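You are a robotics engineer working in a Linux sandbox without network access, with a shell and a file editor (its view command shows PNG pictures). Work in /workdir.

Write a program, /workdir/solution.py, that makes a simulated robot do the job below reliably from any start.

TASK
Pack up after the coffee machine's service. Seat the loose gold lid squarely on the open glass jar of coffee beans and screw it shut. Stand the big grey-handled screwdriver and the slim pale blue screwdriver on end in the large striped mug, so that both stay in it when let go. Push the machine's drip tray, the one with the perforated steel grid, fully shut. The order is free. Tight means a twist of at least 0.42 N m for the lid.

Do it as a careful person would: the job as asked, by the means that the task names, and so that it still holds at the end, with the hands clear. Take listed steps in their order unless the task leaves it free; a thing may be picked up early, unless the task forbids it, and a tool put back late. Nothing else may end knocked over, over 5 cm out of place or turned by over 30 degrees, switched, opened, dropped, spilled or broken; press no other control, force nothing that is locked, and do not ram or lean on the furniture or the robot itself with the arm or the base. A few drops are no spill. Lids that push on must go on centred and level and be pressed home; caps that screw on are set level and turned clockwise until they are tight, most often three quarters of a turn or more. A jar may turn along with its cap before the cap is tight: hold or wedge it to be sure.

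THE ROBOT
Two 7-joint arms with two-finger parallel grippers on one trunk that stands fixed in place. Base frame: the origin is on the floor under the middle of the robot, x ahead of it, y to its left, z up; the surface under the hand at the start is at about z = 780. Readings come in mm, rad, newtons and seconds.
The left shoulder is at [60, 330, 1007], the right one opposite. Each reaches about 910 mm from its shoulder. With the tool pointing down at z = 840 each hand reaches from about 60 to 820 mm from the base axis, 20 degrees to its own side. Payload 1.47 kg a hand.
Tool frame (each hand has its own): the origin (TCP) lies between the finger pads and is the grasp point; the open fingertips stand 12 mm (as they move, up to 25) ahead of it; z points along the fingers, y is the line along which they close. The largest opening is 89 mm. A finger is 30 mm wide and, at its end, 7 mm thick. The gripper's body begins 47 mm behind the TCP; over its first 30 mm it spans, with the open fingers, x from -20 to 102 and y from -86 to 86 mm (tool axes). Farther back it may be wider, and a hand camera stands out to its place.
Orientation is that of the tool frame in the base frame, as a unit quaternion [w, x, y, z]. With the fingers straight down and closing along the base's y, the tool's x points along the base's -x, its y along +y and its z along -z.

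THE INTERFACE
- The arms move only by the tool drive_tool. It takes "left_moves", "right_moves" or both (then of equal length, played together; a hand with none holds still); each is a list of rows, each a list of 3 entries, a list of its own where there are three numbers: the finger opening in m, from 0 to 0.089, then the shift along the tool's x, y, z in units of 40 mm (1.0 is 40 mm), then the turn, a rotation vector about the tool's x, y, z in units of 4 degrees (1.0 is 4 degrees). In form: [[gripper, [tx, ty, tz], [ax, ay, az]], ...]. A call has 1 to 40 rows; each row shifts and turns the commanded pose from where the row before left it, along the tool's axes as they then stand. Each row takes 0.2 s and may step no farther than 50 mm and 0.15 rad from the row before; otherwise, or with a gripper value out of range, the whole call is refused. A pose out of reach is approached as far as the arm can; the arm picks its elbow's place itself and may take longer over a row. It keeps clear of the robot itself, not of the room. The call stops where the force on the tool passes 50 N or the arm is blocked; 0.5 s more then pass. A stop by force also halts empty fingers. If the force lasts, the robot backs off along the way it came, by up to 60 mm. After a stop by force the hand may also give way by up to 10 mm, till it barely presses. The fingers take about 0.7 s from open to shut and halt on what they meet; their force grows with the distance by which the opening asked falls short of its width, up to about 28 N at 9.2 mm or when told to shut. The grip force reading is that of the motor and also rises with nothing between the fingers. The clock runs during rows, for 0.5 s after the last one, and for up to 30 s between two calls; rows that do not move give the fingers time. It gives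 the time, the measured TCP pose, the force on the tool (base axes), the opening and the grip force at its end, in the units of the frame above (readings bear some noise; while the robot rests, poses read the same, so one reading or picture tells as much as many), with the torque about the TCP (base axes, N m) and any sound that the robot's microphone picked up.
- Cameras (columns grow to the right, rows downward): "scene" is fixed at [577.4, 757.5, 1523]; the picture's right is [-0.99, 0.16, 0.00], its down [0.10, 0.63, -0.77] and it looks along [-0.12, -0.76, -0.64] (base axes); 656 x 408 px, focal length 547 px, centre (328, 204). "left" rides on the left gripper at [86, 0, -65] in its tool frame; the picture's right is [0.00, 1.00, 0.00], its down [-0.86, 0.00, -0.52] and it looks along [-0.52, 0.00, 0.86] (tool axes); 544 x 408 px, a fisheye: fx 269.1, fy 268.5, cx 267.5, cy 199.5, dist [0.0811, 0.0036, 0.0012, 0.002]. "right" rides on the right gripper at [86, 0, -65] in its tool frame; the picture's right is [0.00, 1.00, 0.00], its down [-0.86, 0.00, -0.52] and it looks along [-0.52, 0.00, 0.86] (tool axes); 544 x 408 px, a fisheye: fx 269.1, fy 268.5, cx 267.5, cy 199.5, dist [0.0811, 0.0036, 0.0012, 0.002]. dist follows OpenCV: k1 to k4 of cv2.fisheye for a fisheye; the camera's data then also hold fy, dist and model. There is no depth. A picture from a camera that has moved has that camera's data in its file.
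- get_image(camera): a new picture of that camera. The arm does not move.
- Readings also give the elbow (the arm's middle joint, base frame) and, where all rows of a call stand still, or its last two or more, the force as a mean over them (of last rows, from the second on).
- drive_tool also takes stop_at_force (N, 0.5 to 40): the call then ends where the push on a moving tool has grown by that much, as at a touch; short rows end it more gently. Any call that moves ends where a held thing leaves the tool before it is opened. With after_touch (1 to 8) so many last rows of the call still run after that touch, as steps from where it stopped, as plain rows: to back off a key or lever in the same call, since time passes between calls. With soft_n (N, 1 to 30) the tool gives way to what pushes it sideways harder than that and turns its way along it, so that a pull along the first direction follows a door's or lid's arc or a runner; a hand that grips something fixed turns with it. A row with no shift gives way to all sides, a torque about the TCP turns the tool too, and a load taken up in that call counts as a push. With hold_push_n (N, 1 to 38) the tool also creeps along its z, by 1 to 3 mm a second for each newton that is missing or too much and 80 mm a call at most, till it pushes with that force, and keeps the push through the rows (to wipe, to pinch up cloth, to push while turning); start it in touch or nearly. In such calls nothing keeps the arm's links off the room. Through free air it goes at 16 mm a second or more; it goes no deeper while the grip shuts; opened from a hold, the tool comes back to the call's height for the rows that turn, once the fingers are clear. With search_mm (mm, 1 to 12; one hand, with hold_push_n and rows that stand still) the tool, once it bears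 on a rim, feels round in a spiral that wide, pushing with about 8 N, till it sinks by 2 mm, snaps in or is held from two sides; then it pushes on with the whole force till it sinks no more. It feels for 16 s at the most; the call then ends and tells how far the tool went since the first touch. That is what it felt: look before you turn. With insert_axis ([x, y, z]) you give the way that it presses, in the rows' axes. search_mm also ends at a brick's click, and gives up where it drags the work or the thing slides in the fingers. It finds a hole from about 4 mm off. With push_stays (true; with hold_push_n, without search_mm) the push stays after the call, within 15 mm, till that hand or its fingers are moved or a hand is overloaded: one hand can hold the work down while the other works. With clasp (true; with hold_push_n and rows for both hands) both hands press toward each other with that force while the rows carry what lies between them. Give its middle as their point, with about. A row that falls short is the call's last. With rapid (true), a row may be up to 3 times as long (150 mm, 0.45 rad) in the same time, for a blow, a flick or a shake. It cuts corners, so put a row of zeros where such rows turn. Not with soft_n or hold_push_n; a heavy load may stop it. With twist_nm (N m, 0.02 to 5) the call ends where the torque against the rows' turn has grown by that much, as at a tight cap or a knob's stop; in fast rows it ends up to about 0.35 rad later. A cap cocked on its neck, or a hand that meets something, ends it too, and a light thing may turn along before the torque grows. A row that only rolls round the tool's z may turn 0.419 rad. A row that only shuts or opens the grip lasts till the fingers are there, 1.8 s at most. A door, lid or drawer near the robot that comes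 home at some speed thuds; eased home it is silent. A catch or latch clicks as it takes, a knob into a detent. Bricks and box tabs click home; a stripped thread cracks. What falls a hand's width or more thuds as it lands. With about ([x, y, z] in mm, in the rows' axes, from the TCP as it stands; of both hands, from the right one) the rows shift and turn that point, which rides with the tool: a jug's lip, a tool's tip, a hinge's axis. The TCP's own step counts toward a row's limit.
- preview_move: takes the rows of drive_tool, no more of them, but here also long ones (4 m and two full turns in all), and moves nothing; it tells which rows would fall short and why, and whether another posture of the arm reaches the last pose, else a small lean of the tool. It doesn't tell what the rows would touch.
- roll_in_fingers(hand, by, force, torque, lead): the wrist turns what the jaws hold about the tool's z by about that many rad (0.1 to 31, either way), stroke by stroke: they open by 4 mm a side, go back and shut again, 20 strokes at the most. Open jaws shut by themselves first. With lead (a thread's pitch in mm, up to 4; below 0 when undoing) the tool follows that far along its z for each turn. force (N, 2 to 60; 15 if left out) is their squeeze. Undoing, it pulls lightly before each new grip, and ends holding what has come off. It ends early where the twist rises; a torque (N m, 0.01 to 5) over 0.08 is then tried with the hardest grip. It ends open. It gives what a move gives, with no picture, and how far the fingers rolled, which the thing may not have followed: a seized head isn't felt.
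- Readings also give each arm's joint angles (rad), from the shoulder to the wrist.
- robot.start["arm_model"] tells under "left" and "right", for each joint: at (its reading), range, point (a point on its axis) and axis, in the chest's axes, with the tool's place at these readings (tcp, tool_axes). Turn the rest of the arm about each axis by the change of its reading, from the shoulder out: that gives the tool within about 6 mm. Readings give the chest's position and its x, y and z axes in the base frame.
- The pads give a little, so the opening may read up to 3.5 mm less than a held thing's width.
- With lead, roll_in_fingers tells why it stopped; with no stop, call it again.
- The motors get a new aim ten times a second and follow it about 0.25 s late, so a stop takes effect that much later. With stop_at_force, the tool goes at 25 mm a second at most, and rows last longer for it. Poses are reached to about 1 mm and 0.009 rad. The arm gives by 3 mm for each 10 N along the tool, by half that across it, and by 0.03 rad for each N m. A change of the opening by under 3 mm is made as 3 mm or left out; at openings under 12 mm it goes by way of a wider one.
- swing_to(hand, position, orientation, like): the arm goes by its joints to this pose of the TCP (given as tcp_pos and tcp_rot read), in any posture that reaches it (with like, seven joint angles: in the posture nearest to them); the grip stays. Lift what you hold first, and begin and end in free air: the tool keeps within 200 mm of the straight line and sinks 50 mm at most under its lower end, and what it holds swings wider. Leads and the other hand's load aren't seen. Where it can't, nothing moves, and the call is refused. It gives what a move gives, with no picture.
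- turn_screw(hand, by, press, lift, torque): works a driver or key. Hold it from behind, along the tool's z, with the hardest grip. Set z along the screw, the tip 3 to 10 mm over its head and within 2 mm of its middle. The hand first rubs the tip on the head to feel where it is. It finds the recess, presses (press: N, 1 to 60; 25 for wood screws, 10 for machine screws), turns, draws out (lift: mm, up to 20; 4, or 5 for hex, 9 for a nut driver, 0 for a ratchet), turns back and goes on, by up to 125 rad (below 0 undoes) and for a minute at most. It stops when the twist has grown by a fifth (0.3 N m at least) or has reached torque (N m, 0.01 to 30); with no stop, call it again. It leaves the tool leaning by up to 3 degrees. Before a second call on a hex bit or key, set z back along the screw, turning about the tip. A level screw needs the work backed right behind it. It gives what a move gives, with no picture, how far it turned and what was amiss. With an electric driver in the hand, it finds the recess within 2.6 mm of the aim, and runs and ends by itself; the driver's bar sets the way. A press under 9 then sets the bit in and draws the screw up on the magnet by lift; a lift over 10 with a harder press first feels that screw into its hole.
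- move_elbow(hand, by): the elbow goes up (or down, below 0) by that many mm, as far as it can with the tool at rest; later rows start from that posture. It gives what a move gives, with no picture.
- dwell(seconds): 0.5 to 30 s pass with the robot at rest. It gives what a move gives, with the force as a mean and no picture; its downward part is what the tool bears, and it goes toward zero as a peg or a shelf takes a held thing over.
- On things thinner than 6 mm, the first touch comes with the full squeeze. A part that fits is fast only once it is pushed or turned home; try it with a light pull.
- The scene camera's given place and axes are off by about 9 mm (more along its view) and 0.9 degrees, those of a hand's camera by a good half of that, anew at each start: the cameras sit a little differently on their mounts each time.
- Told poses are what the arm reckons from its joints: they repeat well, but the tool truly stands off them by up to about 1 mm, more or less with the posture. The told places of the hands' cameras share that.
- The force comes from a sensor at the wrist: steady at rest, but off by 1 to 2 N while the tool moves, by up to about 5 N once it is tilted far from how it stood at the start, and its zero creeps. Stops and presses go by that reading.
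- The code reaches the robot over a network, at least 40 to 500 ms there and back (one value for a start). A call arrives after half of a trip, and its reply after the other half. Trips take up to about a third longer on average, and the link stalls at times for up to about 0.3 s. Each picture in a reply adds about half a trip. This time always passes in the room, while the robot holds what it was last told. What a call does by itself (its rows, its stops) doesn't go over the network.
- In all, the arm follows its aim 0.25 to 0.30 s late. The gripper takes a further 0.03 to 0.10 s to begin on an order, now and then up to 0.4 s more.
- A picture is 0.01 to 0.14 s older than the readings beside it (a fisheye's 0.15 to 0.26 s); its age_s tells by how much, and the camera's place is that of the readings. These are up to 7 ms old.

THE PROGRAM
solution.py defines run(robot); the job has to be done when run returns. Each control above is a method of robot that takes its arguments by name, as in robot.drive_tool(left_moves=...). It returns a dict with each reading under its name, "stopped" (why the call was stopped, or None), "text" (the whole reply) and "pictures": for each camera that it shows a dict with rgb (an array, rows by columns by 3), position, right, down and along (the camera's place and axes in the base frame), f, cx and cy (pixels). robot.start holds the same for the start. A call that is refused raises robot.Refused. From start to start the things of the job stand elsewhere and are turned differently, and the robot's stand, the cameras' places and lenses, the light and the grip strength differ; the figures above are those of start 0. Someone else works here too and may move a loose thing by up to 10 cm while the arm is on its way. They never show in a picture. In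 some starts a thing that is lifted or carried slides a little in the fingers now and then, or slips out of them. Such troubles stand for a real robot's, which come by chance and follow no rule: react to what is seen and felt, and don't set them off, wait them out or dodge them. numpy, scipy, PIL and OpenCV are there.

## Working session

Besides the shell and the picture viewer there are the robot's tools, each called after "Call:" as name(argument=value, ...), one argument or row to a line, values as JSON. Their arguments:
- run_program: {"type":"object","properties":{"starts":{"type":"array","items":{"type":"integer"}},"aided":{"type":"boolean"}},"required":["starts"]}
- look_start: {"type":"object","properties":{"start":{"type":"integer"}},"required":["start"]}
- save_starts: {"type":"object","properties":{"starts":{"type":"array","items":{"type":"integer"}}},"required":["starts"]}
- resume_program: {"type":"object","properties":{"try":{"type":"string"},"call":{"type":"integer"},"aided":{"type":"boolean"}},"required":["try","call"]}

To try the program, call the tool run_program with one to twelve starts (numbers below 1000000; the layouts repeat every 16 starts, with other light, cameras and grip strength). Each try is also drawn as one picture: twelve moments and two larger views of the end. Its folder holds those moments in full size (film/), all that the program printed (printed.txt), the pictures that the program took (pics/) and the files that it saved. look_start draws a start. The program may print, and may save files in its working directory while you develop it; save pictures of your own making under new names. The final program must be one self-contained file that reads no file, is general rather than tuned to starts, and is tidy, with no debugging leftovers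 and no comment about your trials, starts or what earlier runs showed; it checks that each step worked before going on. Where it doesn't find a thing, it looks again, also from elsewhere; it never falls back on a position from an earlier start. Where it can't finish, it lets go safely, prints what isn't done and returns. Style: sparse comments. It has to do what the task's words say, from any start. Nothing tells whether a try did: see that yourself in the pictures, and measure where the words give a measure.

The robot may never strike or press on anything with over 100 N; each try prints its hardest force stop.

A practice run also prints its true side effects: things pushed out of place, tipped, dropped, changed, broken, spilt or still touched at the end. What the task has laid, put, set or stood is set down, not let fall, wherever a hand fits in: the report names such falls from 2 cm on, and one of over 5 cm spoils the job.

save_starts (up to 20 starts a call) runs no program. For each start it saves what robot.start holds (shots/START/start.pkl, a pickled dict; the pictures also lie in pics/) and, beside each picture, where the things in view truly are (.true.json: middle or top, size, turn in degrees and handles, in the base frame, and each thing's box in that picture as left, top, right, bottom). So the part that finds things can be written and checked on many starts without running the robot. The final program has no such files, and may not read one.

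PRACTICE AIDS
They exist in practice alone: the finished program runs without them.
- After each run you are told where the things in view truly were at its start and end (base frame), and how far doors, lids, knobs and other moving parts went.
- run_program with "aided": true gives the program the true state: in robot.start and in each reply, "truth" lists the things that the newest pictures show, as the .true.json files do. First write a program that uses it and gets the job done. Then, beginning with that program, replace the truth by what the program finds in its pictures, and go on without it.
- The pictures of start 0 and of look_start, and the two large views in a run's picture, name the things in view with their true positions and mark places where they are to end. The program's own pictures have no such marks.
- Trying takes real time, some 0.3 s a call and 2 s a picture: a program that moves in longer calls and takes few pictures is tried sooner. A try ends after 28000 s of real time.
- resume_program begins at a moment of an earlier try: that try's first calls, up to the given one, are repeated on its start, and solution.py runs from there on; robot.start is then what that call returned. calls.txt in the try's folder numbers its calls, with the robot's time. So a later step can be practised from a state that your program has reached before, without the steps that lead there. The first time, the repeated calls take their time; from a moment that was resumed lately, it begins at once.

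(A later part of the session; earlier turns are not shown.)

Call:
run_program(
  starts=[210,300,301,302,303,304,305,306],
  aided=true,
)

```text
start 210: the program ran to its end; ended at 269 s after 140 calls; force stops 0; side effects: none; picture: runs/019_start210/film.png
truly, at the start (base frame, mm): bean jar middle [473.0, 342.0, 839.0], turned -176.0 degrees; grey screwdriver middle [799.0, 120.0, 791.0], turned -178.0 degrees; striped mug middle [586.0, -59.0, 825.0], turned -149.0 degrees; blue screwdriver middle [688.0, 94.0, 787.0], turned -172.0 degrees; drip tray middle [553.0, -263.0, 805.0], slid to 115.0 (shut 0.0, open 230.0); cup size dial middle [568.0, -175.0, 1056.0], turned to 0.0 degrees (shut 0.0, open 120.0); power key middle [566.0, -228.0, 1053.0], slid to -0.0 (shut 0.0, open 2.0); coffee key middle [565.0, -256.0, 1053.0], slid to -0.0 (shut 0.0, open 2.0); rinse key middle [566.0, -284.0, 1053.0], slid to -0.0 (shut 0.0, open 2.0); coffee spout middle [542.0, -256.0, 927.0], slid to 0.0 (shut 0.0, open 12.0); aroma dial middle [568.0, -335.0, 1053.0], turned to 0.0 degrees (shut 0.0, open 120.0); lid middle [380.0, 120.0, 787.0], turned 180.0 degrees; rail bracket middle [641.0, -318.0, 1057.0], slid to 0.0 (shut 0.0, open 8.0); drip grid middle [460.0, -249.0, 813.0], turned 180.0 degrees; pocket torch middle [672.0, 239.0, 797.0], turned 20.0 degrees; grounds box middle [590.0, -274.0, 833.0], turned 180.0 degrees
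truly, at the end (base frame, mm): bean jar middle [471.0, 344.0, 839.0], turned -177.0 degrees; grey screwdriver middle [633.0, -45.0, 872.0], turned -2.0 degrees; striped mug middle [586.0, -59.0, 825.0], turned -149.0 degrees; blue screwdriver middle [606.0, -55.0, 839.0], turned -62.0 degrees; drip tray middle [668.0, -263.0, 805.0], slid to -0.0 (shut 0.0, open 230.0); cup size dial middle [568.0, -175.0, 1056.0], turned to 0.0 degrees (shut 0.0, open 120.0); coffee spout middle [542.0, -256.0, 926.0], slid to 0.1 (shut 0.0, open 12.0); flat brush middle [659.0, 23.0, 784.0], turned -170.0 degrees; rail bracket middle [641.0, -318.0, 1057.0], slid to 0.0 (shut 0.0, open 8.0); coffee machine middle [744.0, -249.0, 942.0], turned 180.0 degrees; old outlet valve middle [796.0, -34.0, 798.0], turned 180.0 degrees; brew unit middle [702.0, -302.0, 945.0], turned 180.0 degrees; torch switch middle [663.0, 235.0, 816.0], slid to -0.0 (shut 0.0, open 6.0); drip grid middle [575.0, -249.0, 813.0], turned 180.0 degrees; pocket torch middle [672.0, 239.0, 797.0], turned 20.0 degrees; syringe middle [833.0, 67.0, 788.0], turned -41.0 degrees
truly, parts that move: drip tray slides from 0 (shut) to 230 (open) mm: 115 at the start, -0 to 115 on the way, -0 at the end; cup size dial turns from 0 (shut) to 120 (open) degrees: 0 at the start, 0 to 0 on the way, 0 at the end; power key slides from 0 (shut) to 2 (open) mm: -0 at the start, -0 to -0 on the way, -0 at the end; coffee key slides from 0 (shut) to 2 (open) mm: -0 at the start, -0 to -0 on the way, -0 at the end; rinse key slides from 0 (shut) to 2 (open) mm: -0 at the start, -0 to -0 on the way, -0 at the end; coffee spout slides from 0 (shut) to 12 (open) mm: 0 at the start, 0 to 0.1 on the way, 0.1 at the end; aroma dial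 turns from 0 (shut) to 120 (open) degrees: 0 at the start, 0 to 0 on the way, 0 at the end; rail bracket slides from 0 (shut) to 8 (open) mm: 0 at the start, 0 to 0 on the way, 0 at the end
all done
cpu 19.0

start 300: the program ran to its end; ended at 263 s after 140 calls; force stops 0; side effects: none; picture: runs/019_start300/film.png
truly, at the start (base frame, mm): bean jar middle [444.0, 348.0, 839.0], turned 91.0 degrees; grey screwdriver middle [799.0, 170.0, 791.0], turned -178.0 degrees; striped mug middle [586.0, -9.0, 825.0], turned -149.0 degrees; blue screwdriver middle [688.0, 144.0, 787.0], turned -172.0 degrees; drip tray middle [553.0, -213.0, 805.0], slid to 115.0 (shut 0.0, open 230.0); cup size dial middle [568.0, -125.0, 1056.0], turned to 0.0 degrees (shut 0.0, open 120.0); power key middle [566.0, -178.0, 1053.0], slid to -0.0 (shut 0.0, open 2.0); coffee key middle [565.0, -206.0, 1053.0], slid to -0.0 (shut 0.0, open 2.0); rinse key middle [566.0, -234.0, 1053.0], slid to -0.0 (shut 0.0, open 2.0); coffee spout middle [542.0, -206.0, 927.0], slid to 0.0 (shut 0.0, open 12.0); aroma dial middle [568.0, -285.0, 1053.0], turned to 0.0 degrees (shut 0.0, open 120.0); drip grid middle [460.0, -199.0, 813.0], turned 180.0 degrees; rail bracket middle [641.0, -268.0, 1057.0], slid to 0.0 (shut 0.0, open 8.0); lid middle [380.0, 170.0, 787.0], turned 180.0 degrees; grounds box middle [590.0, -224.0, 833.0], turned 180.0 degrees; coffee puck middle [616.0, -197.0, 796.0], turned 180.0 degrees
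truly, at the end (base frame, mm): bean jar middle [445.0, 349.0, 839.0], turned 91.0 degrees; grey screwdriver middle [630.0, 15.0, 873.0], turned 11.0 degrees; striped mug middle [586.0, -9.0, 825.0], turned -149.0 degrees; blue screwdriver middle [607.0, -1.0, 839.0], turned -47.0 degrees; drip tray middle [668.0, -213.0, 805.0], slid to -0.0 (shut 0.0, open 230.0); cup size dial middle [568.0, -125.0, 1056.0], turned to 0.0 degrees (shut 0.0, open 120.0); power key middle [566.0, -178.0, 1053.0], slid to -0.0 (shut 0.0, open 2.0); coffee key middle [565.0, -206.0, 1053.0], slid to -0.0 (shut 0.0, open 2.0); rinse key middle [566.0, -234.0, 1053.0], slid to -0.0 (shut 0.0, open 2.0); coffee spout middle [542.0, -206.0, 926.0], slid to 0.1 (shut 0.0, open 12.0); aroma dial middle [568.0, -285.0, 1053.0], turned to 0.0 degrees (shut 0.0, open 120.0); rail bracket middle [641.0, -268.0, 1057.0], slid to -0.0 (shut 0.0, open 8.0); drip grid middle [575.0, -199.0, 813.0], turned 180.0 degrees; flat brush middle [659.0, 73.0, 784.0], turned -170.0 degrees; coffee machine middle [744.0, -199.0, 942.0], turned 180.0 degrees; brew unit middle [702.0, -252.0, 945.0], turned 180.0 degrees
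truly, parts that move: drip tray slides from 0 (shut) to 230 (open) mm: 115 at the start, -0 to 115 on the way, -0 at the end; cup size dial turns from 0 (shut) to 120 (open) degrees: 0 at the start, 0 to 0 on the way, 0 at the end; power key slides from 0 (shut) to 2 (open) mm: -0 at the start, -0 to -0 on the way, -0 at the end; coffee key slides from 0 (shut) to 2 (open) mm: -0 at the start, -0 to -0 on the way, -0 at the end; rinse key slides from 0 (shut) to 2 (open) mm: -0 at the start, -0 to -0 on the way, -0 at the end; coffee spout slides from 0 (shut) to 12 (open) mm: 0 at the start, 0 to 0.1 on the way, 0.1 at the end; aroma dial turns from 0 (shut) to 120 (open) degrees: 0 at the start, 0 to 0 on the way, 0 at the end; rail bracket slides from 0 (shut) to 8 (open) mm: 0 at the start, 0 to 0 on the way, -0 at the end
all done
cpu 22.9

start 301: the program ran to its end; ended at 240 s after 133 calls; force stops 0; side effects: none; picture: runs/019_start301/film.png
truly, at the start (base frame, mm): bean jar middle [441.0, 340.0, 839.0], turned -162.0 degrees; grey screwdriver middle [849.0, 170.0, 791.0], turned -178.0 degrees; striped mug middle [636.0, -9.0, 825.0], turned -149.0 degrees; blue screwdriver middle [738.0, 144.0, 787.0], turned -172.0 degrees; drip tray middle [603.0, -213.0, 805.0], slid to 115.0 (shut 0.0, open 230.0); cup size dial middle [618.0, -125.0, 1056.0], turned to 0.0 degrees (shut 0.0, open 120.0); power key middle [616.0, -178.0, 1053.0], slid to -0.0 (shut 0.0, open 2.0); coffee key middle [615.0, -206.0, 1053.0], slid to -0.0 (shut 0.0, open 2.0); rinse key middle [616.0, -234.0, 1053.0], slid to -0.0 (shut 0.0, open 2.0); aroma dial middle [618.0, -285.0, 1053.0], turned to 0.0 degrees (shut 0.0, open 120.0); coffee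 spout middle [592.0, -206.0, 927.0], slid to 0.0 (shut 0.0, open 12.0); drip grid middle [510.0, -199.0, 813.0], turned 180.0 degrees; rail bracket middle [691.0, -268.0, 1057.0], slid to 0.0 (shut 0.0, open 8.0); lid middle [430.0, 170.0, 787.0], turned 180.0 degrees; grounds box middle [640.0, -224.0, 833.0], turned 180.0 degrees
truly, at the end (base frame, mm): bean jar middle [440.0, 339.0, 839.0], turned -162.0 degrees; grey screwdriver middle [683.0, 4.0, 872.0], turned -3.0 degrees; striped mug middle [636.0, -9.0, 825.0], turned -149.0 degrees; blue screwdriver middle [656.0, -6.0, 840.0], turned -61.0 degrees; drip tray middle [718.0, -213.0, 805.0], slid to -0.0 (shut 0.0, open 230.0); cup size dial middle [618.0, -125.0, 1056.0], turned to 0.0 degrees (shut 0.0, open 120.0); flat brush middle [709.0, 73.0, 784.0], turned -170.0 degrees; coffee spout middle [592.0, -206.0, 926.0], slid to 0.1 (shut 0.0, open 12.0); rail bracket middle [691.0, -268.0, 1057.0], slid to 0.0 (shut 0.0, open 8.0); coffee machine middle [794.0, -199.0, 942.0], turned 180.0 degrees; old outlet valve middle [846.0, 16.0, 798.0], turned 180.0 degrees; brew unit middle [752.0, -252.0, 945.0], turned 180.0 degrees; torch switch middle [713.0, 285.0, 816.0], slid to -0.0 (shut 0.0, open 6.0); drip grid middle [625.0, -199.0, 813.0], turned 180.0 degrees; pocket torch middle [722.0, 288.0, 797.0], turned 20.0 degrees; syringe middle [883.0, 117.0, 788.0], turned -41.0 degrees
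truly, parts that move: drip tray slides from 0 (shut) to 230 (open) mm: 115 at the start, -0 to 115 on the way, -0 at the end; cup size dial turns from 0 (shut) to 120 (open) degrees: 0 at the start, 0 to 0 on the way, 0 at the end; power key slides from 0 (shut) to 2 (open) mm: -0 at the start, -0 to -0 on the way, -0 at the end; coffee key slides from 0 (shut) to 2 (open) mm: -0 at the start, -0 to -0 on the way, -0 at the end; rinse key slides from 0 (shut) to 2 (open) mm: -0 at the start, -0 to -0 on the way, -0 at the end; aroma dial turns from 0 (shut) to 120 (open) degrees: 0 at the start, 0 to 0 on the way, 0 at the end; coffee spout slides from 0 (shut) to 12 (open) mm: 0 at the start, 0 to 0.1 on the way, 0.1 at the end; rail bracket slides from 0 (shut) to 8 (open) mm: 0 at the start, 0 to 0 on the way, 0 at the end
all done
cpu 18.5

start 302: the program ran to its end; ended at 302 s after 144 calls; force stops 0; side effects: none; picture: runs/019_start302/film.png
truly, at the start (base frame, mm): bean jar middle [428.0, 345.0, 839.0], turned -56.0 degrees; grey screwdriver middle [799.0, 120.0, 791.0], turned -178.0 degrees; striped mug middle [586.0, -59.0, 825.0], turned -149.0 degrees; blue screwdriver middle [688.0, 94.0, 787.0], turned -172.0 degrees; drip tray middle [553.0, -263.0, 805.0], slid to 115.0 (shut 0.0, open 230.0); cup size dial middle [568.0, -175.0, 1056.0], turned to 0.0 degrees (shut 0.0, open 120.0); power key middle [566.0, -228.0, 1053.0], slid to -0.0 (shut 0.0, open 2.0); coffee key middle [565.0, -256.0, 1053.0], slid to -0.0 (shut 0.0, open 2.0); rinse key middle [566.0, -284.0, 1053.0], slid to -0.0 (shut 0.0, open 2.0); coffee spout middle [542.0, -256.0, 927.0], slid to 0.0 (shut 0.0, open 12.0); aroma dial middle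 [568.0, -335.0, 1053.0], turned to 0.0 degrees (shut 0.0, open 120.0); rail bracket middle [641.0, -318.0, 1057.0], slid to 0.0 (shut 0.0, open 8.0); drip grid middle [460.0, -249.0, 813.0], turned 180.0 degrees; lid middle [380.0, 120.0, 787.0], turned 180.0 degrees; grounds box middle [590.0, -274.0, 833.0], turned 180.0 degrees; brew unit middle [702.0, -302.0, 945.0], turned 180.0 degrees
truly, at the end (base frame, mm): bean jar middle [428.0, 345.0, 839.0], turned -56.0 degrees; grey screwdriver middle [633.0, -44.0, 872.0], turned -1.0 degrees; striped mug middle [586.0, -59.0, 825.0], turned -149.0 degrees; blue screwdriver middle [604.0, -55.0, 838.0], turned -80.0 degrees; drip tray middle [668.0, -263.0, 805.0], slid to -0.0 (shut 0.0, open 230.0); cup size dial middle [568.0, -175.0, 1056.0], turned to 0.0 degrees (shut 0.0, open 120.0); power key middle [566.0, -228.0, 1053.0], slid to -0.0 (shut 0.0, open 2.0); coffee key middle [565.0, -256.0, 1053.0], slid to -0.0 (shut 0.0, open 2.0); coffee spout middle [542.0, -256.0, 926.0], slid to 0.1 (shut 0.0, open 12.0); rinse key middle [566.0, -284.0, 1053.0], slid to -0.0 (shut 0.0, open 2.0); flat brush middle [659.0, 23.0, 784.0], turned -170.0 degrees; coffee machine middle [744.0, -249.0, 942.0], turned 180.0 degrees; old outlet valve middle [796.0, -34.0, 798.0], turned 180.0 degrees; brew unit middle [702.0, -302.0, 945.0], turned 180.0 degrees; torch switch middle [663.0, 235.0, 816.0], slid to -0.0 (shut 0.0, open 6.0); drip grid middle [574.0, -249.0, 813.0], turned 180.0 degrees
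truly, parts that move: drip tray slides from 0 (shut) to 230 (open) mm: 115 at the start, -0 to 115 on the way, -0 at the end; cup size dial turns from 0 (shut) to 120 (open) degrees: 0 at the start, 0 to 0 on the way, 0 at the end; power key slides from 0 (shut) to 2 (open) mm: -0 at the start, -0 to -0 on the way, -0 at the end; coffee key slides from 0 (shut) to 2 (open) mm: -0 at the start, -0 to -0 on the way, -0 at the end; rinse key slides from 0 (shut) to 2 (open) mm: -0 at the start, -0 to -0 on the way, -0 at the end; coffee spout slides from 0 (shut) to 12 (open) mm: 0 at the start, 0 to 0.1 on the way, 0.1 at the end; aroma dial turns from 0 (shut) to 120 (open) degrees: 0 at the start, 0 to 0 on the way, 0 at the end; rail bracket slides from 0 (shut) to 8 (open) mm: 0 at the start, 0 to 0 on the way, 0 at the end
all done
cpu 18.8

start 303: the program ran to its end; ended at 275 s after 141 calls; force stops 0; side effects: none; picture: runs/019_start303/film.png
truly, at the start (base frame, mm): bean jar middle [467.0, 278.0, 839.0], turned 21.0 degrees; grey screwdriver middle [799.0, 120.0, 791.0], turned -178.0 degrees; striped mug middle [586.0, -59.0, 825.0], turned -149.0 degrees; blue screwdriver middle [688.0, 94.0, 787.0], turned -172.0 degrees; drip tray middle [553.0, -263.0, 805.0], slid to 115.0 (shut 0.0, open 230.0); cup size dial middle [568.0, -175.0, 1056.0], turned to 0.0 degrees (shut 0.0, open 120.0); power key middle [566.0, -228.0, 1053.0], slid to -0.0 (shut 0.0, open 2.0); coffee key middle [565.0, -256.0, 1053.0], slid to -0.0 (shut 0.0, open 2.0); rinse key middle [566.0, -284.0, 1053.0], slid to -0.0 (shut 0.0, open 2.0); aroma dial middle [568.0, -335.0, 1053.0], turned to 0.0 degrees (shut 0.0, open 120.0); coffee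 spout middle [542.0, -256.0, 927.0], slid to 0.0 (shut 0.0, open 12.0); rail bracket middle [641.0, -318.0, 1057.0], slid to 0.0 (shut 0.0, open 8.0); lid middle [380.0, 120.0, 787.0], turned 180.0 degrees; drip grid middle [460.0, -249.0, 813.0], turned 180.0 degrees; grounds box middle [590.0, -274.0, 833.0], turned 180.0 degrees; brew unit middle [702.0, -302.0, 945.0], turned 180.0 degrees
truly, at the end (base frame, mm): bean jar middle [466.0, 279.0, 839.0], turned 21.0 degrees; grey screwdriver middle [630.0, -34.0, 873.0], turned 13.0 degrees; striped mug middle [586.0, -59.0, 825.0], turned -149.0 degrees; blue screwdriver middle [608.0, -51.0, 839.0], turned -45.0 degrees; drip tray middle [668.0, -263.0, 805.0], slid to -0.0 (shut 0.0, open 230.0); cup size dial middle [568.0, -175.0, 1056.0], turned to 0.0 degrees (shut 0.0, open 120.0); coffee spout middle [542.0, -256.0, 926.0], slid to 0.1 (shut 0.0, open 12.0); flat brush middle [659.0, 23.0, 784.0], turned -170.0 degrees; rail bracket middle [641.0, -318.0, 1057.0], slid to 0.0 (shut 0.0, open 8.0); coffee machine middle [744.0, -249.0, 942.0], turned 180.0 degrees; old outlet valve middle [796.0, -34.0, 798.0], turned 180.0 degrees; brew unit middle [702.0, -302.0, 945.0], turned 180.0 degrees; torch switch middle [663.0, 235.0, 816.0], slid to -0.0 (shut 0.0, open 6.0); lid middle [466.0, 279.0, 894.0], turned -80.0 degrees; drip grid middle [575.0, -249.0, 813.0], turned 180.0 degrees; pocket torch middle [672.0, 239.0, 797.0], turned 20.0 degrees
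truly, parts that move: drip tray slides from 0 (shut) to 230 (open) mm: 115 at the start, -0 to 115 on the way, -0 at the end; cup size dial turns from 0 (shut) to 120 (open) degrees: 0 at the start, 0 to 0 on the way, 0 at the end; power key slides from 0 (shut) to 2 (open) mm: -0 at the start, -0 to -0 on the way, -0 at the end; coffee key slides from 0 (shut) to 2 (open) mm: -0 at the start, -0 to -0 on the way, -0 at the end; rinse key slides from 0 (shut) to 2 (open) mm: -0 at the start, -0 to -0 on the way, -0 at the end; aroma dial turns from 0 (shut) to 120 (open) degrees: 0 at the start, 0 to 0 on the way, 0 at the end; coffee spout slides from 0 (shut) to 12 (open) mm: 0 at the start, 0 to 0.1 on the way, 0.1 at the end; rail bracket slides from 0 (shut) to 8 (open) mm: 0 at the start, 0 to 0 on the way, 0 at the end
all done
cpu 18.8

start 304: the program ran to its end; ended at 273 s after 138 calls; force stops 0; side effects: none; picture: runs/019_start304/film.png
truly, at the start (base frame, mm): bean jar middle [405.0, 309.0, 839.0], turned 6.0 degrees; grey screwdriver middle [799.0, 170.0, 791.0], turned -178.0 degrees; striped mug middle [586.0, -9.0, 825.0], turned -149.0 degrees; blue screwdriver middle [688.0, 144.0, 787.0], turned -172.0 degrees; drip tray middle [553.0, -213.0, 805.0], slid to 115.0 (shut 0.0, open 230.0); cup size dial middle [568.0, -125.0, 1056.0], turned to 0.0 degrees (shut 0.0, open 120.0); power key middle [566.0, -178.0, 1053.0], slid to -0.0 (shut 0.0, open 2.0); coffee key middle [565.0, -206.0, 1053.0], slid to -0.0 (shut 0.0, open 2.0); rinse key middle [566.0, -234.0, 1053.0], slid to -0.0 (shut 0.0, open 2.0); coffee spout middle [542.0, -206.0, 927.0], slid to 0.0 (shut 0.0, open 12.0); aroma dial middle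 [568.0, -285.0, 1053.0], turned to 0.0 degrees (shut 0.0, open 120.0); rail bracket middle [641.0, -268.0, 1057.0], slid to 0.0 (shut 0.0, open 8.0); drip grid middle [460.0, -199.0, 813.0], turned 180.0 degrees; grounds box middle [590.0, -224.0, 833.0], turned 180.0 degrees; lid middle [380.0, 170.0, 787.0], turned 180.0 degrees; brew unit middle [702.0, -252.0, 945.0], turned 180.0 degrees
truly, at the end (base frame, mm): bean jar middle [404.0, 309.0, 839.0], turned 5.0 degrees; grey screwdriver middle [630.0, 16.0, 873.0], turned 13.0 degrees; striped mug middle [586.0, -9.0, 825.0], turned -149.0 degrees; blue screwdriver middle [606.0, -1.0, 838.0], turned -52.0 degrees; drip tray middle [668.0, -213.0, 805.0], slid to -0.0 (shut 0.0, open 230.0); cup size dial middle [568.0, -125.0, 1056.0], turned to 0.0 degrees (shut 0.0, open 120.0); power key middle [566.0, -178.0, 1053.0], slid to -0.0 (shut 0.0, open 2.0); coffee key middle [565.0, -206.0, 1053.0], slid to -0.0 (shut 0.0, open 2.0); rinse key middle [566.0, -234.0, 1053.0], slid to -0.0 (shut 0.0, open 2.0); coffee spout middle [542.0, -206.0, 926.0], slid to 0.1 (shut 0.0, open 12.0); aroma dial middle [568.0, -285.0, 1053.0], turned to 0.0 degrees (shut 0.0, open 120.0); coffee machine middle [744.0, -199.0, 942.0], turned 180.0 degrees; brew unit middle [702.0, -252.0, 945.0], turned 180.0 degrees; flat brush middle [659.0, 73.0, 784.0], turned -170.0 degrees; drip grid middle [575.0, -199.0, 813.0], turned 180.0 degrees; service door middle [697.0, -301.0, 957.0], turned to 0.0 degrees (shut 0.0, open 100.0)
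truly, parts that move: drip tray slides from 0 (shut) to 230 (open) mm: 115 at the start, -0 to 115 on the way, -0 at the end; cup size dial turns from 0 (shut) to 120 (open) degrees: 0 at the start, 0 to 0 on the way, 0 at the end; power key slides from 0 (shut) to 2 (open) mm: -0 at the start, -0 to -0 on the way, -0 at the end; coffee key slides from 0 (shut) to 2 (open) mm: -0 at the start, -0 to -0 on the way, -0 at the end; rinse key slides from 0 (shut) to 2 (open) mm: -0 at the start, -0 to -0 on the way, -0 at the end; coffee spout slides from 0 (shut) to 12 (open) mm: 0 at the start, 0 to 0.1 on the way, 0.1 at the end; aroma dial turns from 0 (shut) to 120 (open) degrees: 0 at the start, 0 to 0 on the way, 0 at the end; rail bracket slides from 0 (shut) to 8 (open) mm: 0 at the start, 0 to 0 on the way, 0 at the end
all done
cpu 18.3

start 305: the program ran to its end; ended at 282 s after 152 calls; force stops 0; side effects: none; picture: runs/019_start305/film.png
truly, at the start (base frame, mm): bean jar middle [551.0, 151.0, 839.0], turned 24.0 degrees; grey screwdriver middle [849.0, 170.0, 791.0], turned -178.0 degrees; striped mug middle [636.0, -9.0, 825.0], turned -149.0 degrees; blue screwdriver middle [738.0, 144.0, 787.0], turned -172.0 degrees; drip tray middle [603.0, -213.0, 805.0], slid to 115.0 (shut 0.0, open 230.0); power key middle [616.0, -178.0, 1053.0], slid to -0.0 (shut 0.0, open 2.0); cup size dial middle [618.0, -125.0, 1056.0], turned to 0.0 degrees (shut 0.0, open 120.0); coffee key middle [615.0, -206.0, 1053.0], slid to -0.0 (shut 0.0, open 2.0); rinse key middle [616.0, -234.0, 1053.0], slid to -0.0 (shut 0.0, open 2.0); aroma dial middle [618.0, -285.0, 1053.0], turned to 0.0 degrees (shut 0.0, open 120.0); coffee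 spout middle [592.0, -206.0, 927.0], slid to 0.0 (shut 0.0, open 12.0); lid middle [430.0, 170.0, 787.0], turned 180.0 degrees; drip grid middle [510.0, -199.0, 813.0], turned 180.0 degrees; rail bracket middle [691.0, -268.0, 1057.0], slid to 0.0 (shut 0.0, open 8.0); grounds box middle [640.0, -224.0, 833.0], turned 180.0 degrees; brew unit middle [752.0, -252.0, 945.0], turned 180.0 degrees
truly, at the end (base frame, mm): bean jar middle [552.0, 152.0, 839.0], turned 23.0 degrees; grey screwdriver middle [682.0, -6.0, 872.0], turned -20.0 degrees; striped mug middle [636.0, -9.0, 825.0], turned -149.0 degrees; blue screwdriver middle [651.0, -6.0, 838.0], turned -116.0 degrees; drip tray middle [718.0, -213.0, 805.0], slid to 0.0 (shut 0.0, open 230.0); cup size dial middle [618.0, -125.0, 1056.0], turned to 0.0 degrees (shut 0.0, open 120.0); lid middle [552.0, 152.0, 894.0], turned -111.0 degrees; flat brush middle [709.0, 73.0, 784.0], turned -170.0 degrees; coffee spout middle [592.0, -206.0, 926.0], slid to 0.1 (shut 0.0, open 12.0); rail bracket middle [691.0, -268.0, 1057.0], slid to -0.0 (shut 0.0, open 8.0); coffee machine middle [794.0, -199.0, 942.0], turned 180.0 degrees; old outlet valve middle [846.0, 16.0, 798.0], turned 180.0 degrees; brew unit middle [752.0, -252.0, 945.0], turned 180.0 degrees; drip grid middle [625.0, -199.0, 813.0], turned 180.0 degrees; pocket torch middle [722.0, 288.0, 797.0], turned 20.0 degrees; syringe middle [883.0, 117.0, 788.0], turned -41.0 degrees
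truly, parts that move: drip tray slides from 0 (shut) to 230 (open) mm: 115 at the start, -0 to 115 on the way, 0 at the end; power key slides from 0 (shut) to 2 (open) mm: -0 at the start, -0 to -0 on the way, -0 at the end; cup size dial turns from 0 (shut) to 120 (open) degrees: 0 at the start, 0 to 0 on the way, 0 at the end; coffee key slides from 0 (shut) to 2 (open) mm: -0 at the start, -0 to -0 on the way, -0 at the end; rinse key slides from 0 (shut) to 2 (open) mm: -0 at the start, -0 to -0 on the way, -0 at the end; aroma dial turns from 0 (shut) to 120 (open) degrees: 0 at the start, 0 to 0 on the way, 0 at the end; coffee spout slides from 0 (shut) to 12 (open) mm: 0 at the start, 0 to 0.1 on the way, 0.1 at the end; rail bracket slides from 0 (shut) to 8 (open) mm: 0 at the start, 0 to 0 on the way, -0 at the end
all done
cpu 29.3

start 306: the program ran to its end; ended at 260 s after 142 calls; force stops 0; side effects: none; picture: runs/019_start306/film.png
truly, at the start (base frame, mm): bean jar middle [473.0, 342.0, 839.0], turned -176.0 degrees; grey screwdriver middle [799.0, 120.0, 791.0], turned -178.0 degrees; striped mug middle [586.0, -59.0, 825.0], turned -149.0 degrees; blue screwdriver middle [688.0, 94.0, 787.0], turned -172.0 degrees; drip tray middle [553.0, -263.0, 805.0], slid to 115.0 (shut 0.0, open 230.0); cup size dial middle [568.0, -175.0, 1056.0], turned to 0.0 degrees (shut 0.0, open 120.0); power key middle [566.0, -228.0, 1053.0], slid to -0.0 (shut 0.0, open 2.0); coffee key middle [565.0, -256.0, 1053.0], slid to -0.0 (shut 0.0, open 2.0); rinse key middle [566.0, -284.0, 1053.0], slid to -0.0 (shut 0.0, open 2.0); coffee spout middle [542.0, -256.0, 927.0], slid to 0.0 (shut 0.0, open 12.0); drip grid middle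 [460.0, -249.0, 813.0], turned 180.0 degrees; rail bracket middle [641.0, -318.0, 1057.0], slid to 0.0 (shut 0.0, open 8.0); lid middle [380.0, 120.0, 787.0], turned 180.0 degrees; grounds box middle [590.0, -274.0, 833.0], turned 180.0 degrees; brew unit middle [702.0, -302.0, 945.0], turned 180.0 degrees; service door middle [697.0, -351.0, 957.0], turned to 0.0 degrees (shut 0.0, open 100.0)
truly, at the end (base frame, mm): bean jar middle [472.0, 343.0, 839.0], turned -176.0 degrees; grey screwdriver middle [631.0, -39.0, 873.0], turned 4.0 degrees; striped mug middle [586.0, -59.0, 825.0], turned -149.0 degrees; blue screwdriver middle [606.0, -52.0, 838.0], turned -59.0 degrees; drip tray middle [668.0, -263.0, 805.0], slid to -0.0 (shut 0.0, open 230.0); cup size dial middle [568.0, -175.0, 1056.0], turned to 0.0 degrees (shut 0.0, open 120.0); coffee spout middle [542.0, -256.0, 926.0], slid to 0.1 (shut 0.0, open 12.0); flat brush middle [659.0, 23.0, 784.0], turned -170.0 degrees; rail bracket middle [641.0, -318.0, 1057.0], slid to -0.0 (shut 0.0, open 8.0); coffee machine middle [744.0, -249.0, 942.0], turned 180.0 degrees; old outlet valve middle [796.0, -34.0, 798.0], turned 180.0 degrees; brew unit middle [702.0, -302.0, 945.0], turned 180.0 degrees; drip grid middle [575.0, -249.0, 813.0], turned 180.0 degrees; torch switch middle [663.0, 235.0, 816.0], slid to -0.0 (shut 0.0, open 6.0); pocket torch middle [672.0, 239.0, 797.0], turned 20.0 degrees; syringe middle [833.0, 67.0, 788.0], turned -41.0 degrees
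truly, parts that move: drip tray slides from 0 (shut) to 230 (open) mm: 115 at the start, -0 to 115 on the way, -0 at the end; cup size dial turns from 0 (shut) to 120 (open) degrees: 0 at the start, 0 to 0 on the way, 0 at the end; power key slides from 0 (shut) to 2 (open) mm: -0 at the start, -0 to -0 on the way, -0 at the end; coffee key slides from 0 (shut) to 2 (open) mm: -0 at the start, -0 to -0 on the way, -0 at the end; rinse key slides from 0 (shut) to 2 (open) mm: -0 at the start, -0 to -0 on the way, -0 at the end; coffee spout slides from 0 (shut) to 12 (open) mm: 0 at the start, 0 to 0.1 on the way, 0.1 at the end; rail bracket slides from 0 (shut) to 8 (open) mm: 0 at the start, 0 to 0 on the way, -0 at the end; service door turns from 0 (shut) to 100 (open) degrees: 0 at the start, 0 to 0 on the way, 0 at the end
all done
cpu 18.7
```

```bash
cd /workdir && python3 dev/sm.py 019 | cut -c1-220 | head -80; wc -l src/*.py
```

```text
== 019_start210 surveys 1 cal [' 0.36 1320']
   lid:.96,1.0,1.0,.88,.91 jar:.7,.82 mug:.82,.82,.72,.81,.72 tray:1.0,.96 blue:.83,.77,.83 grey:.48,.7,.66
   seat ['-0.38'] turn ['262.55 0.64'] floor ['2.7', '4.88'] stand ['0.67', '0.78', '0.67']
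   slide blue [[37.6, -1.6, 49.0], [37.2, -1.6, 48.9], [37.5, 1.8, 48.7], [36.8, 2.5, 48.4], [37.7, 1.7, 47.4]]
   slide grey [[39.8, -2.3, 46.2], [40.6, -1.9, 46.2], [40.9, 1.7, 45.5], [41.3, 2.5, 44.9], [40.7, 1.8, 45.1]]
== 019_start300 surveys 1 cal [' 0.26 1167']
   lid:1.0,1.0,1.0,.98,.96 jar:.79,.84 mug:.87,.84,.76,.8,.68,.66 tray:1.0,.9 blue:.89,.79,.86 grey:.68,.74,.71
   seat ['0.98'] turn ['262.27 0.65'] floor ['1.32', '2.56'] stand ['0.68', '0.71', '0.52', '0.68', '0.46']
== 019_start301 surveys 1 cal [' 0.28 1275']
   lid:.99,1.0,1.0,.98,.97 jar:.8,.92 mug:.83,.82,.79,.78,.73 tray:.99,.94 blue:.9,.81,.86 grey:.68,.83,.64
   seat ['0.25'] turn ['262.67 0.64'] floor ['2.37', '3.81'] stand ['0.76', '0.83', '0.7']
== 019_start302 surveys 1 cal [' 0.24 1222']
   lid:.97,1.0,1.0,.99,.97 jar:.77,.84 mug:.86,.82,.76,.8,.71 tray:.86,.83 blue:.85,.86,.88 grey:.57,.78,.67
   seat ['-0.13'] turn ['261.93 0.65'] floor ['2.21', '3.71'] stand ['0.67', '0.81', '0.68']
   slide blue [[35.6, 0.1, 48.6], [35.4, 0.2, 48.7], [33.9, -0.4, 51.7], [33.5, 0.5, 50.8], [33.1, 0.3, 50.7]]
== 019_start303 surveys 1 cal [' 0.28 1153']
   lid:.97,1.0,1.0,.95,.84 jar:.78,.81 mug:.83,.83,.76,.79,.69 tray:1.0,.85 blue:.88,.79,.83 grey:.67,.76,.68
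   seat ['-0.41'] turn ['261.62 0.63'] floor ['2.41', '3.55'] stand ['0.7', '0.77', '0.68']
== 019_start304 surveys 1 cal [' 0.34 1280']
   lid:.97,1.0,1.0,1.0,1.0 jar:.82,.86 mug:.87,.82,.73,.77,.67 tray:.85,.81 blue:.92,.85,.81 grey:.75,.79,.66
   seat ['0.45'] turn ['264.98 0.66'] floor ['1.5', '3.52'] stand ['0.73', '0.86', '0.76']
== 019_start305 surveys 2 cal [' 0.23 1216']
   lid:.97,1.0,1.0,.85,.85 jar:.62,.79 mug:.77,.74,.73,.7,.76,.68 tray:.94,.96 blue:.07,.07,.1,.15,.15,.66,.87,.87 grey:.68,.8,.74
   seat ['0.35'] turn ['267.11 0.63'] floor ['2.8', '4.14'] stand ['0.39', '0.41', '0.49', '0.56']
== 019_start306 surveys 1 cal [' 0.22 1248']
   lid:.94,1.0,1.0,.85,.89 jar:.63,.75 mug:.84,.83,.76,.81,.72 tray:1.0,.95 blue:.86,.76,.88 grey:.49,.76,.78
   seat ['0.15'] turn ['262.04 0.64'] floor ['2.36', '3.98'] stand ['0.65', '0.77', '0.65']
   69 src/10_head.py
  173 src/20_arm.py
   25 src/25_hand.py
  131 src/30_view.py
  183 src/40_things.py
  151 src/50_find.py
   75 src/60_room.py
  647 src/70_job.py
   64 src/90_debug.py
 1518 total
```

```bash
cd /workdir && cat src/10_head.py src/20_arm.py src/25_hand.py
```

```text
"""Pack up after the coffee machine's service: shut the tray, close the jar, mug the drivers.

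Lengths are in mm and, unless said otherwise, in the base frame.
"""
from collections import namedtuple
from functools import partial
from itertools import combinations

import cv2
import numpy as np
from scipy.optimize import least_squares
from scipy.spatial.transform import Rotation

UP = np.array([0.0, 0.0, 1.0])
STILL = (np.zeros(3), np.zeros(3))
BENCH = 780.0
OPEN = 89.0


class Trouble(Exception):
    """A step did not work out."""


def unit(v):
    v = np.asarray(v, float)
    return v / np.linalg.norm(v)


def turn(rotvec):
    return cv2.Rodrigues(np.asarray(rotvec, float))[0]


def rotvec_of(R):
    return Rotation.from_matrix(R).as_rotvec()


def heading(degrees):
    a = np.radians(degrees)
    return np.array([np.cos(a), np.sin(a), 0.0])


def bearing(v):
    return float(np.degrees(np.arctan2(v[1], v[0])))


def wrap(degrees):
    return (degrees + 180.0) % 360.0 - 180.0


def at_height(xy, z):
    return np.array([xy[0], xy[1], z], float)


def apart(a, b):
    return float(np.hypot(a[0] - b[0], a[1] - b[1]))


def tool_axes(azimuth, tilt=0.0):
    """Camera side toward the azimuth, fingers leaning that way from straight down by tilt."""
    h, t = heading(azimuth), np.radians(tilt)
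    x, z = h * np.cos(t) + UP * np.sin(t), h * np.sin(t) - UP * np.cos(t)
    return np.column_stack([x, np.cross(z, x), z])


def tip_reach(gap):
    """How far the fingertips stand ahead of the TCP; they swing on 55 mm links."""
    return np.sqrt(55.0 ** 2 - (35.5 - (OPEN - gap) / 2) ** 2) - 30.0


# ---------------------------------------------------------------- arms

class Chain:
    """Kinematics of one arm, from the model in robot.start."""

    def __init__(self, start, name):
        model = start["arm_model"][name]
        chest, axes = np.array(start["chest position"]), np.array(start["chest axes"]).T
        self.rest = np.array(model["at"])
        self.low, self.high = np.array(model["range"]).T
        self.points = np.array(model["point"]) @ axes.T + chest
        self.axes = np.array([unit(axes @ a) for a in model["axis"]])
        self.tcp = axes @ model["tcp"] + chest
        self.tool = Rotation.from_matrix(axes @ np.array(model["tool_axes"]).T).as_matrix()

    def forward(self, q):
        R, t, points, axes = np.eye(3), np.zeros(3), [], []
        for point, axis, angle in zip(self.points, self.axes, q - self.rest):
            points.append(R @ point + t)
            axes.append(R @ axis)
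            step = turn(axis * angle)
            R, t = R @ step, t + R @ (point - step @ point)
        return R @ self.tcp + t, R @ self.tool, np.array(points), np.array(axes)

    def solve(self, p, R, q):
        """Joints near q that reach the pose, the last one unbounded; None if out of reach."""
        q = np.array(q, float)
        for _ in range(25):
            now, now_R, points, axes = self.forward(q)
            miss = np.r_[(p - now) / 300, cv2.Rodrigues(R @ now_R.T)[0].ravel()]
            if np.linalg.norm(miss) < 3e-3:
                return q
            J = np.vstack([np.cross(axes, now - points).T / 300, axes.T])
            step = J.T @ np.linalg.solve(J @ J.T + 1e-3 * np.eye(6), miss)
            q += step * min(1.0, 0.3 / np.abs(step).max())
            q[:6] = np.clip(q[:6], self.low[:6] + 0.06, self.high[:6] - 0.06)
        return None


class Path:
    """A straight move: the fingers swing the short way while the tool rolls about them."""

    def __init__(self, p0, R0, p1, R1):
        self.p0, self.R0, self.shift = p0, R0, p1 - p0
        axis = np.cross(R0[:, 2], R1[:, 2])
        sine = np.linalg.norm(axis)
        self.swing = axis / max(sine, 1e-9) * np.arctan2(sine, R0[:, 2] @ R1[:, 2])
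        self.roll = rotvec_of((turn(self.swing) @ R0).T @ R1)[2]

    def at(self, u):
        return self.p0 + self.shift * u, turn(self.swing * u) @ self.R0 @ turn([0, 0, self.roll * u])

    def steps(self, stride, angle):
        turning = np.hypot(np.linalg.norm(self.swing), self.roll)
        return max(np.linalg.norm(self.shift) / stride, turning / angle)


class Arm:
    """One arm. p, R and gap are what it was last told; reply is what it last reported."""

    def __init__(self, robot, name):
        self.robot, self.name = robot, name
        self.chain = Chain(robot.start, name)
        self.reply = robot.start
        self.p, self.R = self.pose()
        self.gap = min(OPEN, self.read("finger_gap"))

    def read(self, what):
        value = self.reply[f"{self.name}_{what}"]
        return np.array(value, float) if np.ndim(value) else float(value)

    def pose(self):
        w, x, y, z = self.read("tcp_rot")
        return self.read("tcp_pos"), Rotation.from_quat([x, y, z, w]).as_matrix()

    def follow(self, path, q):
        joints = [q]
        count = int(path.steps(35.0, 0.25)) + 1
        for k in range(count):
            joints.append(self.chain.solve(*path.at((k + 1) / count), joints[-1]))
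            if joints[-1] is None:
                return None
        return joints

    def route(self, p0, R0, p1, R1, q):
        """The path that keeps the wrist's roll best in range, and the joints along it (or None)."""
        path = Path(p0, R0, p1, R1)
        joints = self.follow(path, q)
        if joints is None or abs(joints[-1][6]) < self.chain.high[6] - 0.25 or abs(path.roll) < 0.3:
            return path, joints
        other = Path(p0, R0, p1, R1)
        other.roll -= 2 * np.pi * np.sign(path.roll)
        others = self.follow(other, q)
        if others and abs(others[-1][6]) < abs(joints[-1][6]):
            path, joints = other, others
        return path, joints if abs(joints[-1][6]) < self.chain.high[6] else None

    def rehearse(self, poses, posture=None):
        """The joints along each leg through these poses, or None; with a posture, the first leg is a swing."""
        p0, R0, q, legs = self.p, self.R, self.read("joint angles"), []
        for p, R in poses:
            if posture is None or legs:
                joints = self.route(p0, R0, p, R, q)[1]
            else:
                goal = self.chain.solve(p, R, posture)
                joints = None if goal is None else list(np.linspace(q, goal, 12))
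            if joints is None:
                return None
            legs.append(joints[1:])
            p0, R0, q = p, R, joints[-1]
        return legs

    def swing(self, p, R, posture):
        """Go by the joints to a pose, in the posture nearest to the given one."""
        x, y, z, w = Rotation.from_matrix(R).as_quat()
        like = self.chain.solve(p, R, posture)
        self.reply = self.robot.swing_to(hand=self.name, position=p.tolist(), orientation=[float(v) for v in (w, x, y, z)],
                                         like=[float(v) for v in (posture if like is None else like)])
        self.p, self.R = self.pose()
        if np.linalg.norm(self.p - p) > 10:
            raise Trouble(f"the {self.name} arm was stopped in its swing")

    def drive(self, rows, **options):
        """Play rows of (shift in mm, turn in rad); True if they all ran."""
        moves = [[self.gap / 1000, [float(v) / 40 for v in shift], [float(np.degrees(v)) / 4 for v in spin]]
                 for shift, spin in rows]
        self.reply = self.robot.drive_tool(**{self.name + "_moves": moves}, **options)
        p, R = self.pose()
        if self.reply["stopped"] or "out of reach" in self.reply["text"]:
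            self.p, self.R = p, R
            return False
        for shift, spin in rows:
            self.p, self.R = self.p + self.R @ shift, self.R @ turn(spin)
        if np.linalg.norm(self.read("ft_force")) < 4.0:
            self.p, self.R = (self.p + p) / 2, self.R @ turn(rotvec_of(self.R.T @ R) / 2)
        return True

    def try_move(self, p, R=None, stride=40.0, angle=0.13, **options):
        p, R = np.asarray(p, float), self.R if R is None else R
        path, joints = self.route(self.p, self.R, p, R, self.read("joint angles"))
        if joints is None:
            raise Trouble(f"the {self.name} hand cannot reach {np.round(p)}")
        count = int(np.ceil(path.steps(stride, angle) + 1.0))
        shares = np.minimum(1.0, 0.5 * np.minimum(np.arange(count) + 1, count - np.arange(count)))
        poses = [path.at(u) for u in np.r_[0, np.cumsum(shares)] / shares.sum()]
        rows = [(A.T @ (b - a), rotvec_of(A.T @ B)) for (a, A), (b, B) in zip(poses, poses[1:])]
        rows.append(STILL)
        ok = all(self.drive(rows[k:k + 40], **options) for k in range(0, len(rows), 40))
        if ok and np.abs(joints[-1] - self.read("joint angles")).max() > 0.15: dbg("joints", joints[0], joints[-1], self.read("joint angles"))
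        return ok

    def move(self, p, R=None, **options):
        if not self.try_move(p, R, **options):
            raise Trouble(f"the {self.name} hand was stopped on its way to {np.round(p)}")

    def feel(self, p, force, R=None, stride=4.0):
        """Creep toward p; True if the tool met something on the way."""
        return not self.try_move(p, R, stride=stride, angle=0.03, stop_at_force=force)

    def settle(self, p, R):
        """Go to the pose, and again while the arm stands noticeably off it."""
        for _ in range(3):
            self.move(p, R)
            now, now_R = self.pose()
            if np.linalg.norm(now - p) < 0.8 and np.linalg.norm(rotvec_of(now_R.T @ R)) < 0.008:
                break

    def grip(self, gap):
        self.gap = float(gap)
        self.drive([STILL] * 2)
        return self.read("finger_gap")


# ---------------------------------------------------------------- the gripper's shape

def hand_boxes(gap):
    """The gripper as boxes in the tool frame, each a pair of opposite corners."""
    half, tip = gap / 2, tip_reach(gap)
    knuckle = 0.37 * gap + 53
    finger = [((-15, half, tip - 16), (15, half + 8, tip)),
              ((-15, half, tip - 42), (15, half + 17, tip - 16)),
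              ((-16, half + 4, tip - 58), (16, half + 26, tip - 36)),
              ((-16, min(half + 10, 30), -76), (16, knuckle, tip - 52))]
    body = [((-26, -52, -75), (26, 52, -47)),
            ((-38, -52, -150), (38, 52, -75)),
            ((-58, -25, -122), (-35, 25, -80)),
            ((-42, -42, -215), (42, 42, -150)),
            ((30, -10, -120), (75, 10, -85)),
            ((70, -16, -100), (105, 16, -58))]
    finger = np.array(finger, float)
    return np.concatenate([finger, finger * [1, -1, 1], body])


def box_points(box, spacing):
    sides = [np.linspace(a, b, int(abs(b - a) / spacing) + 2) for a, b in zip(*box)]
    return np.stack(np.meshgrid(*sides), -1).reshape(-1, 3)
```

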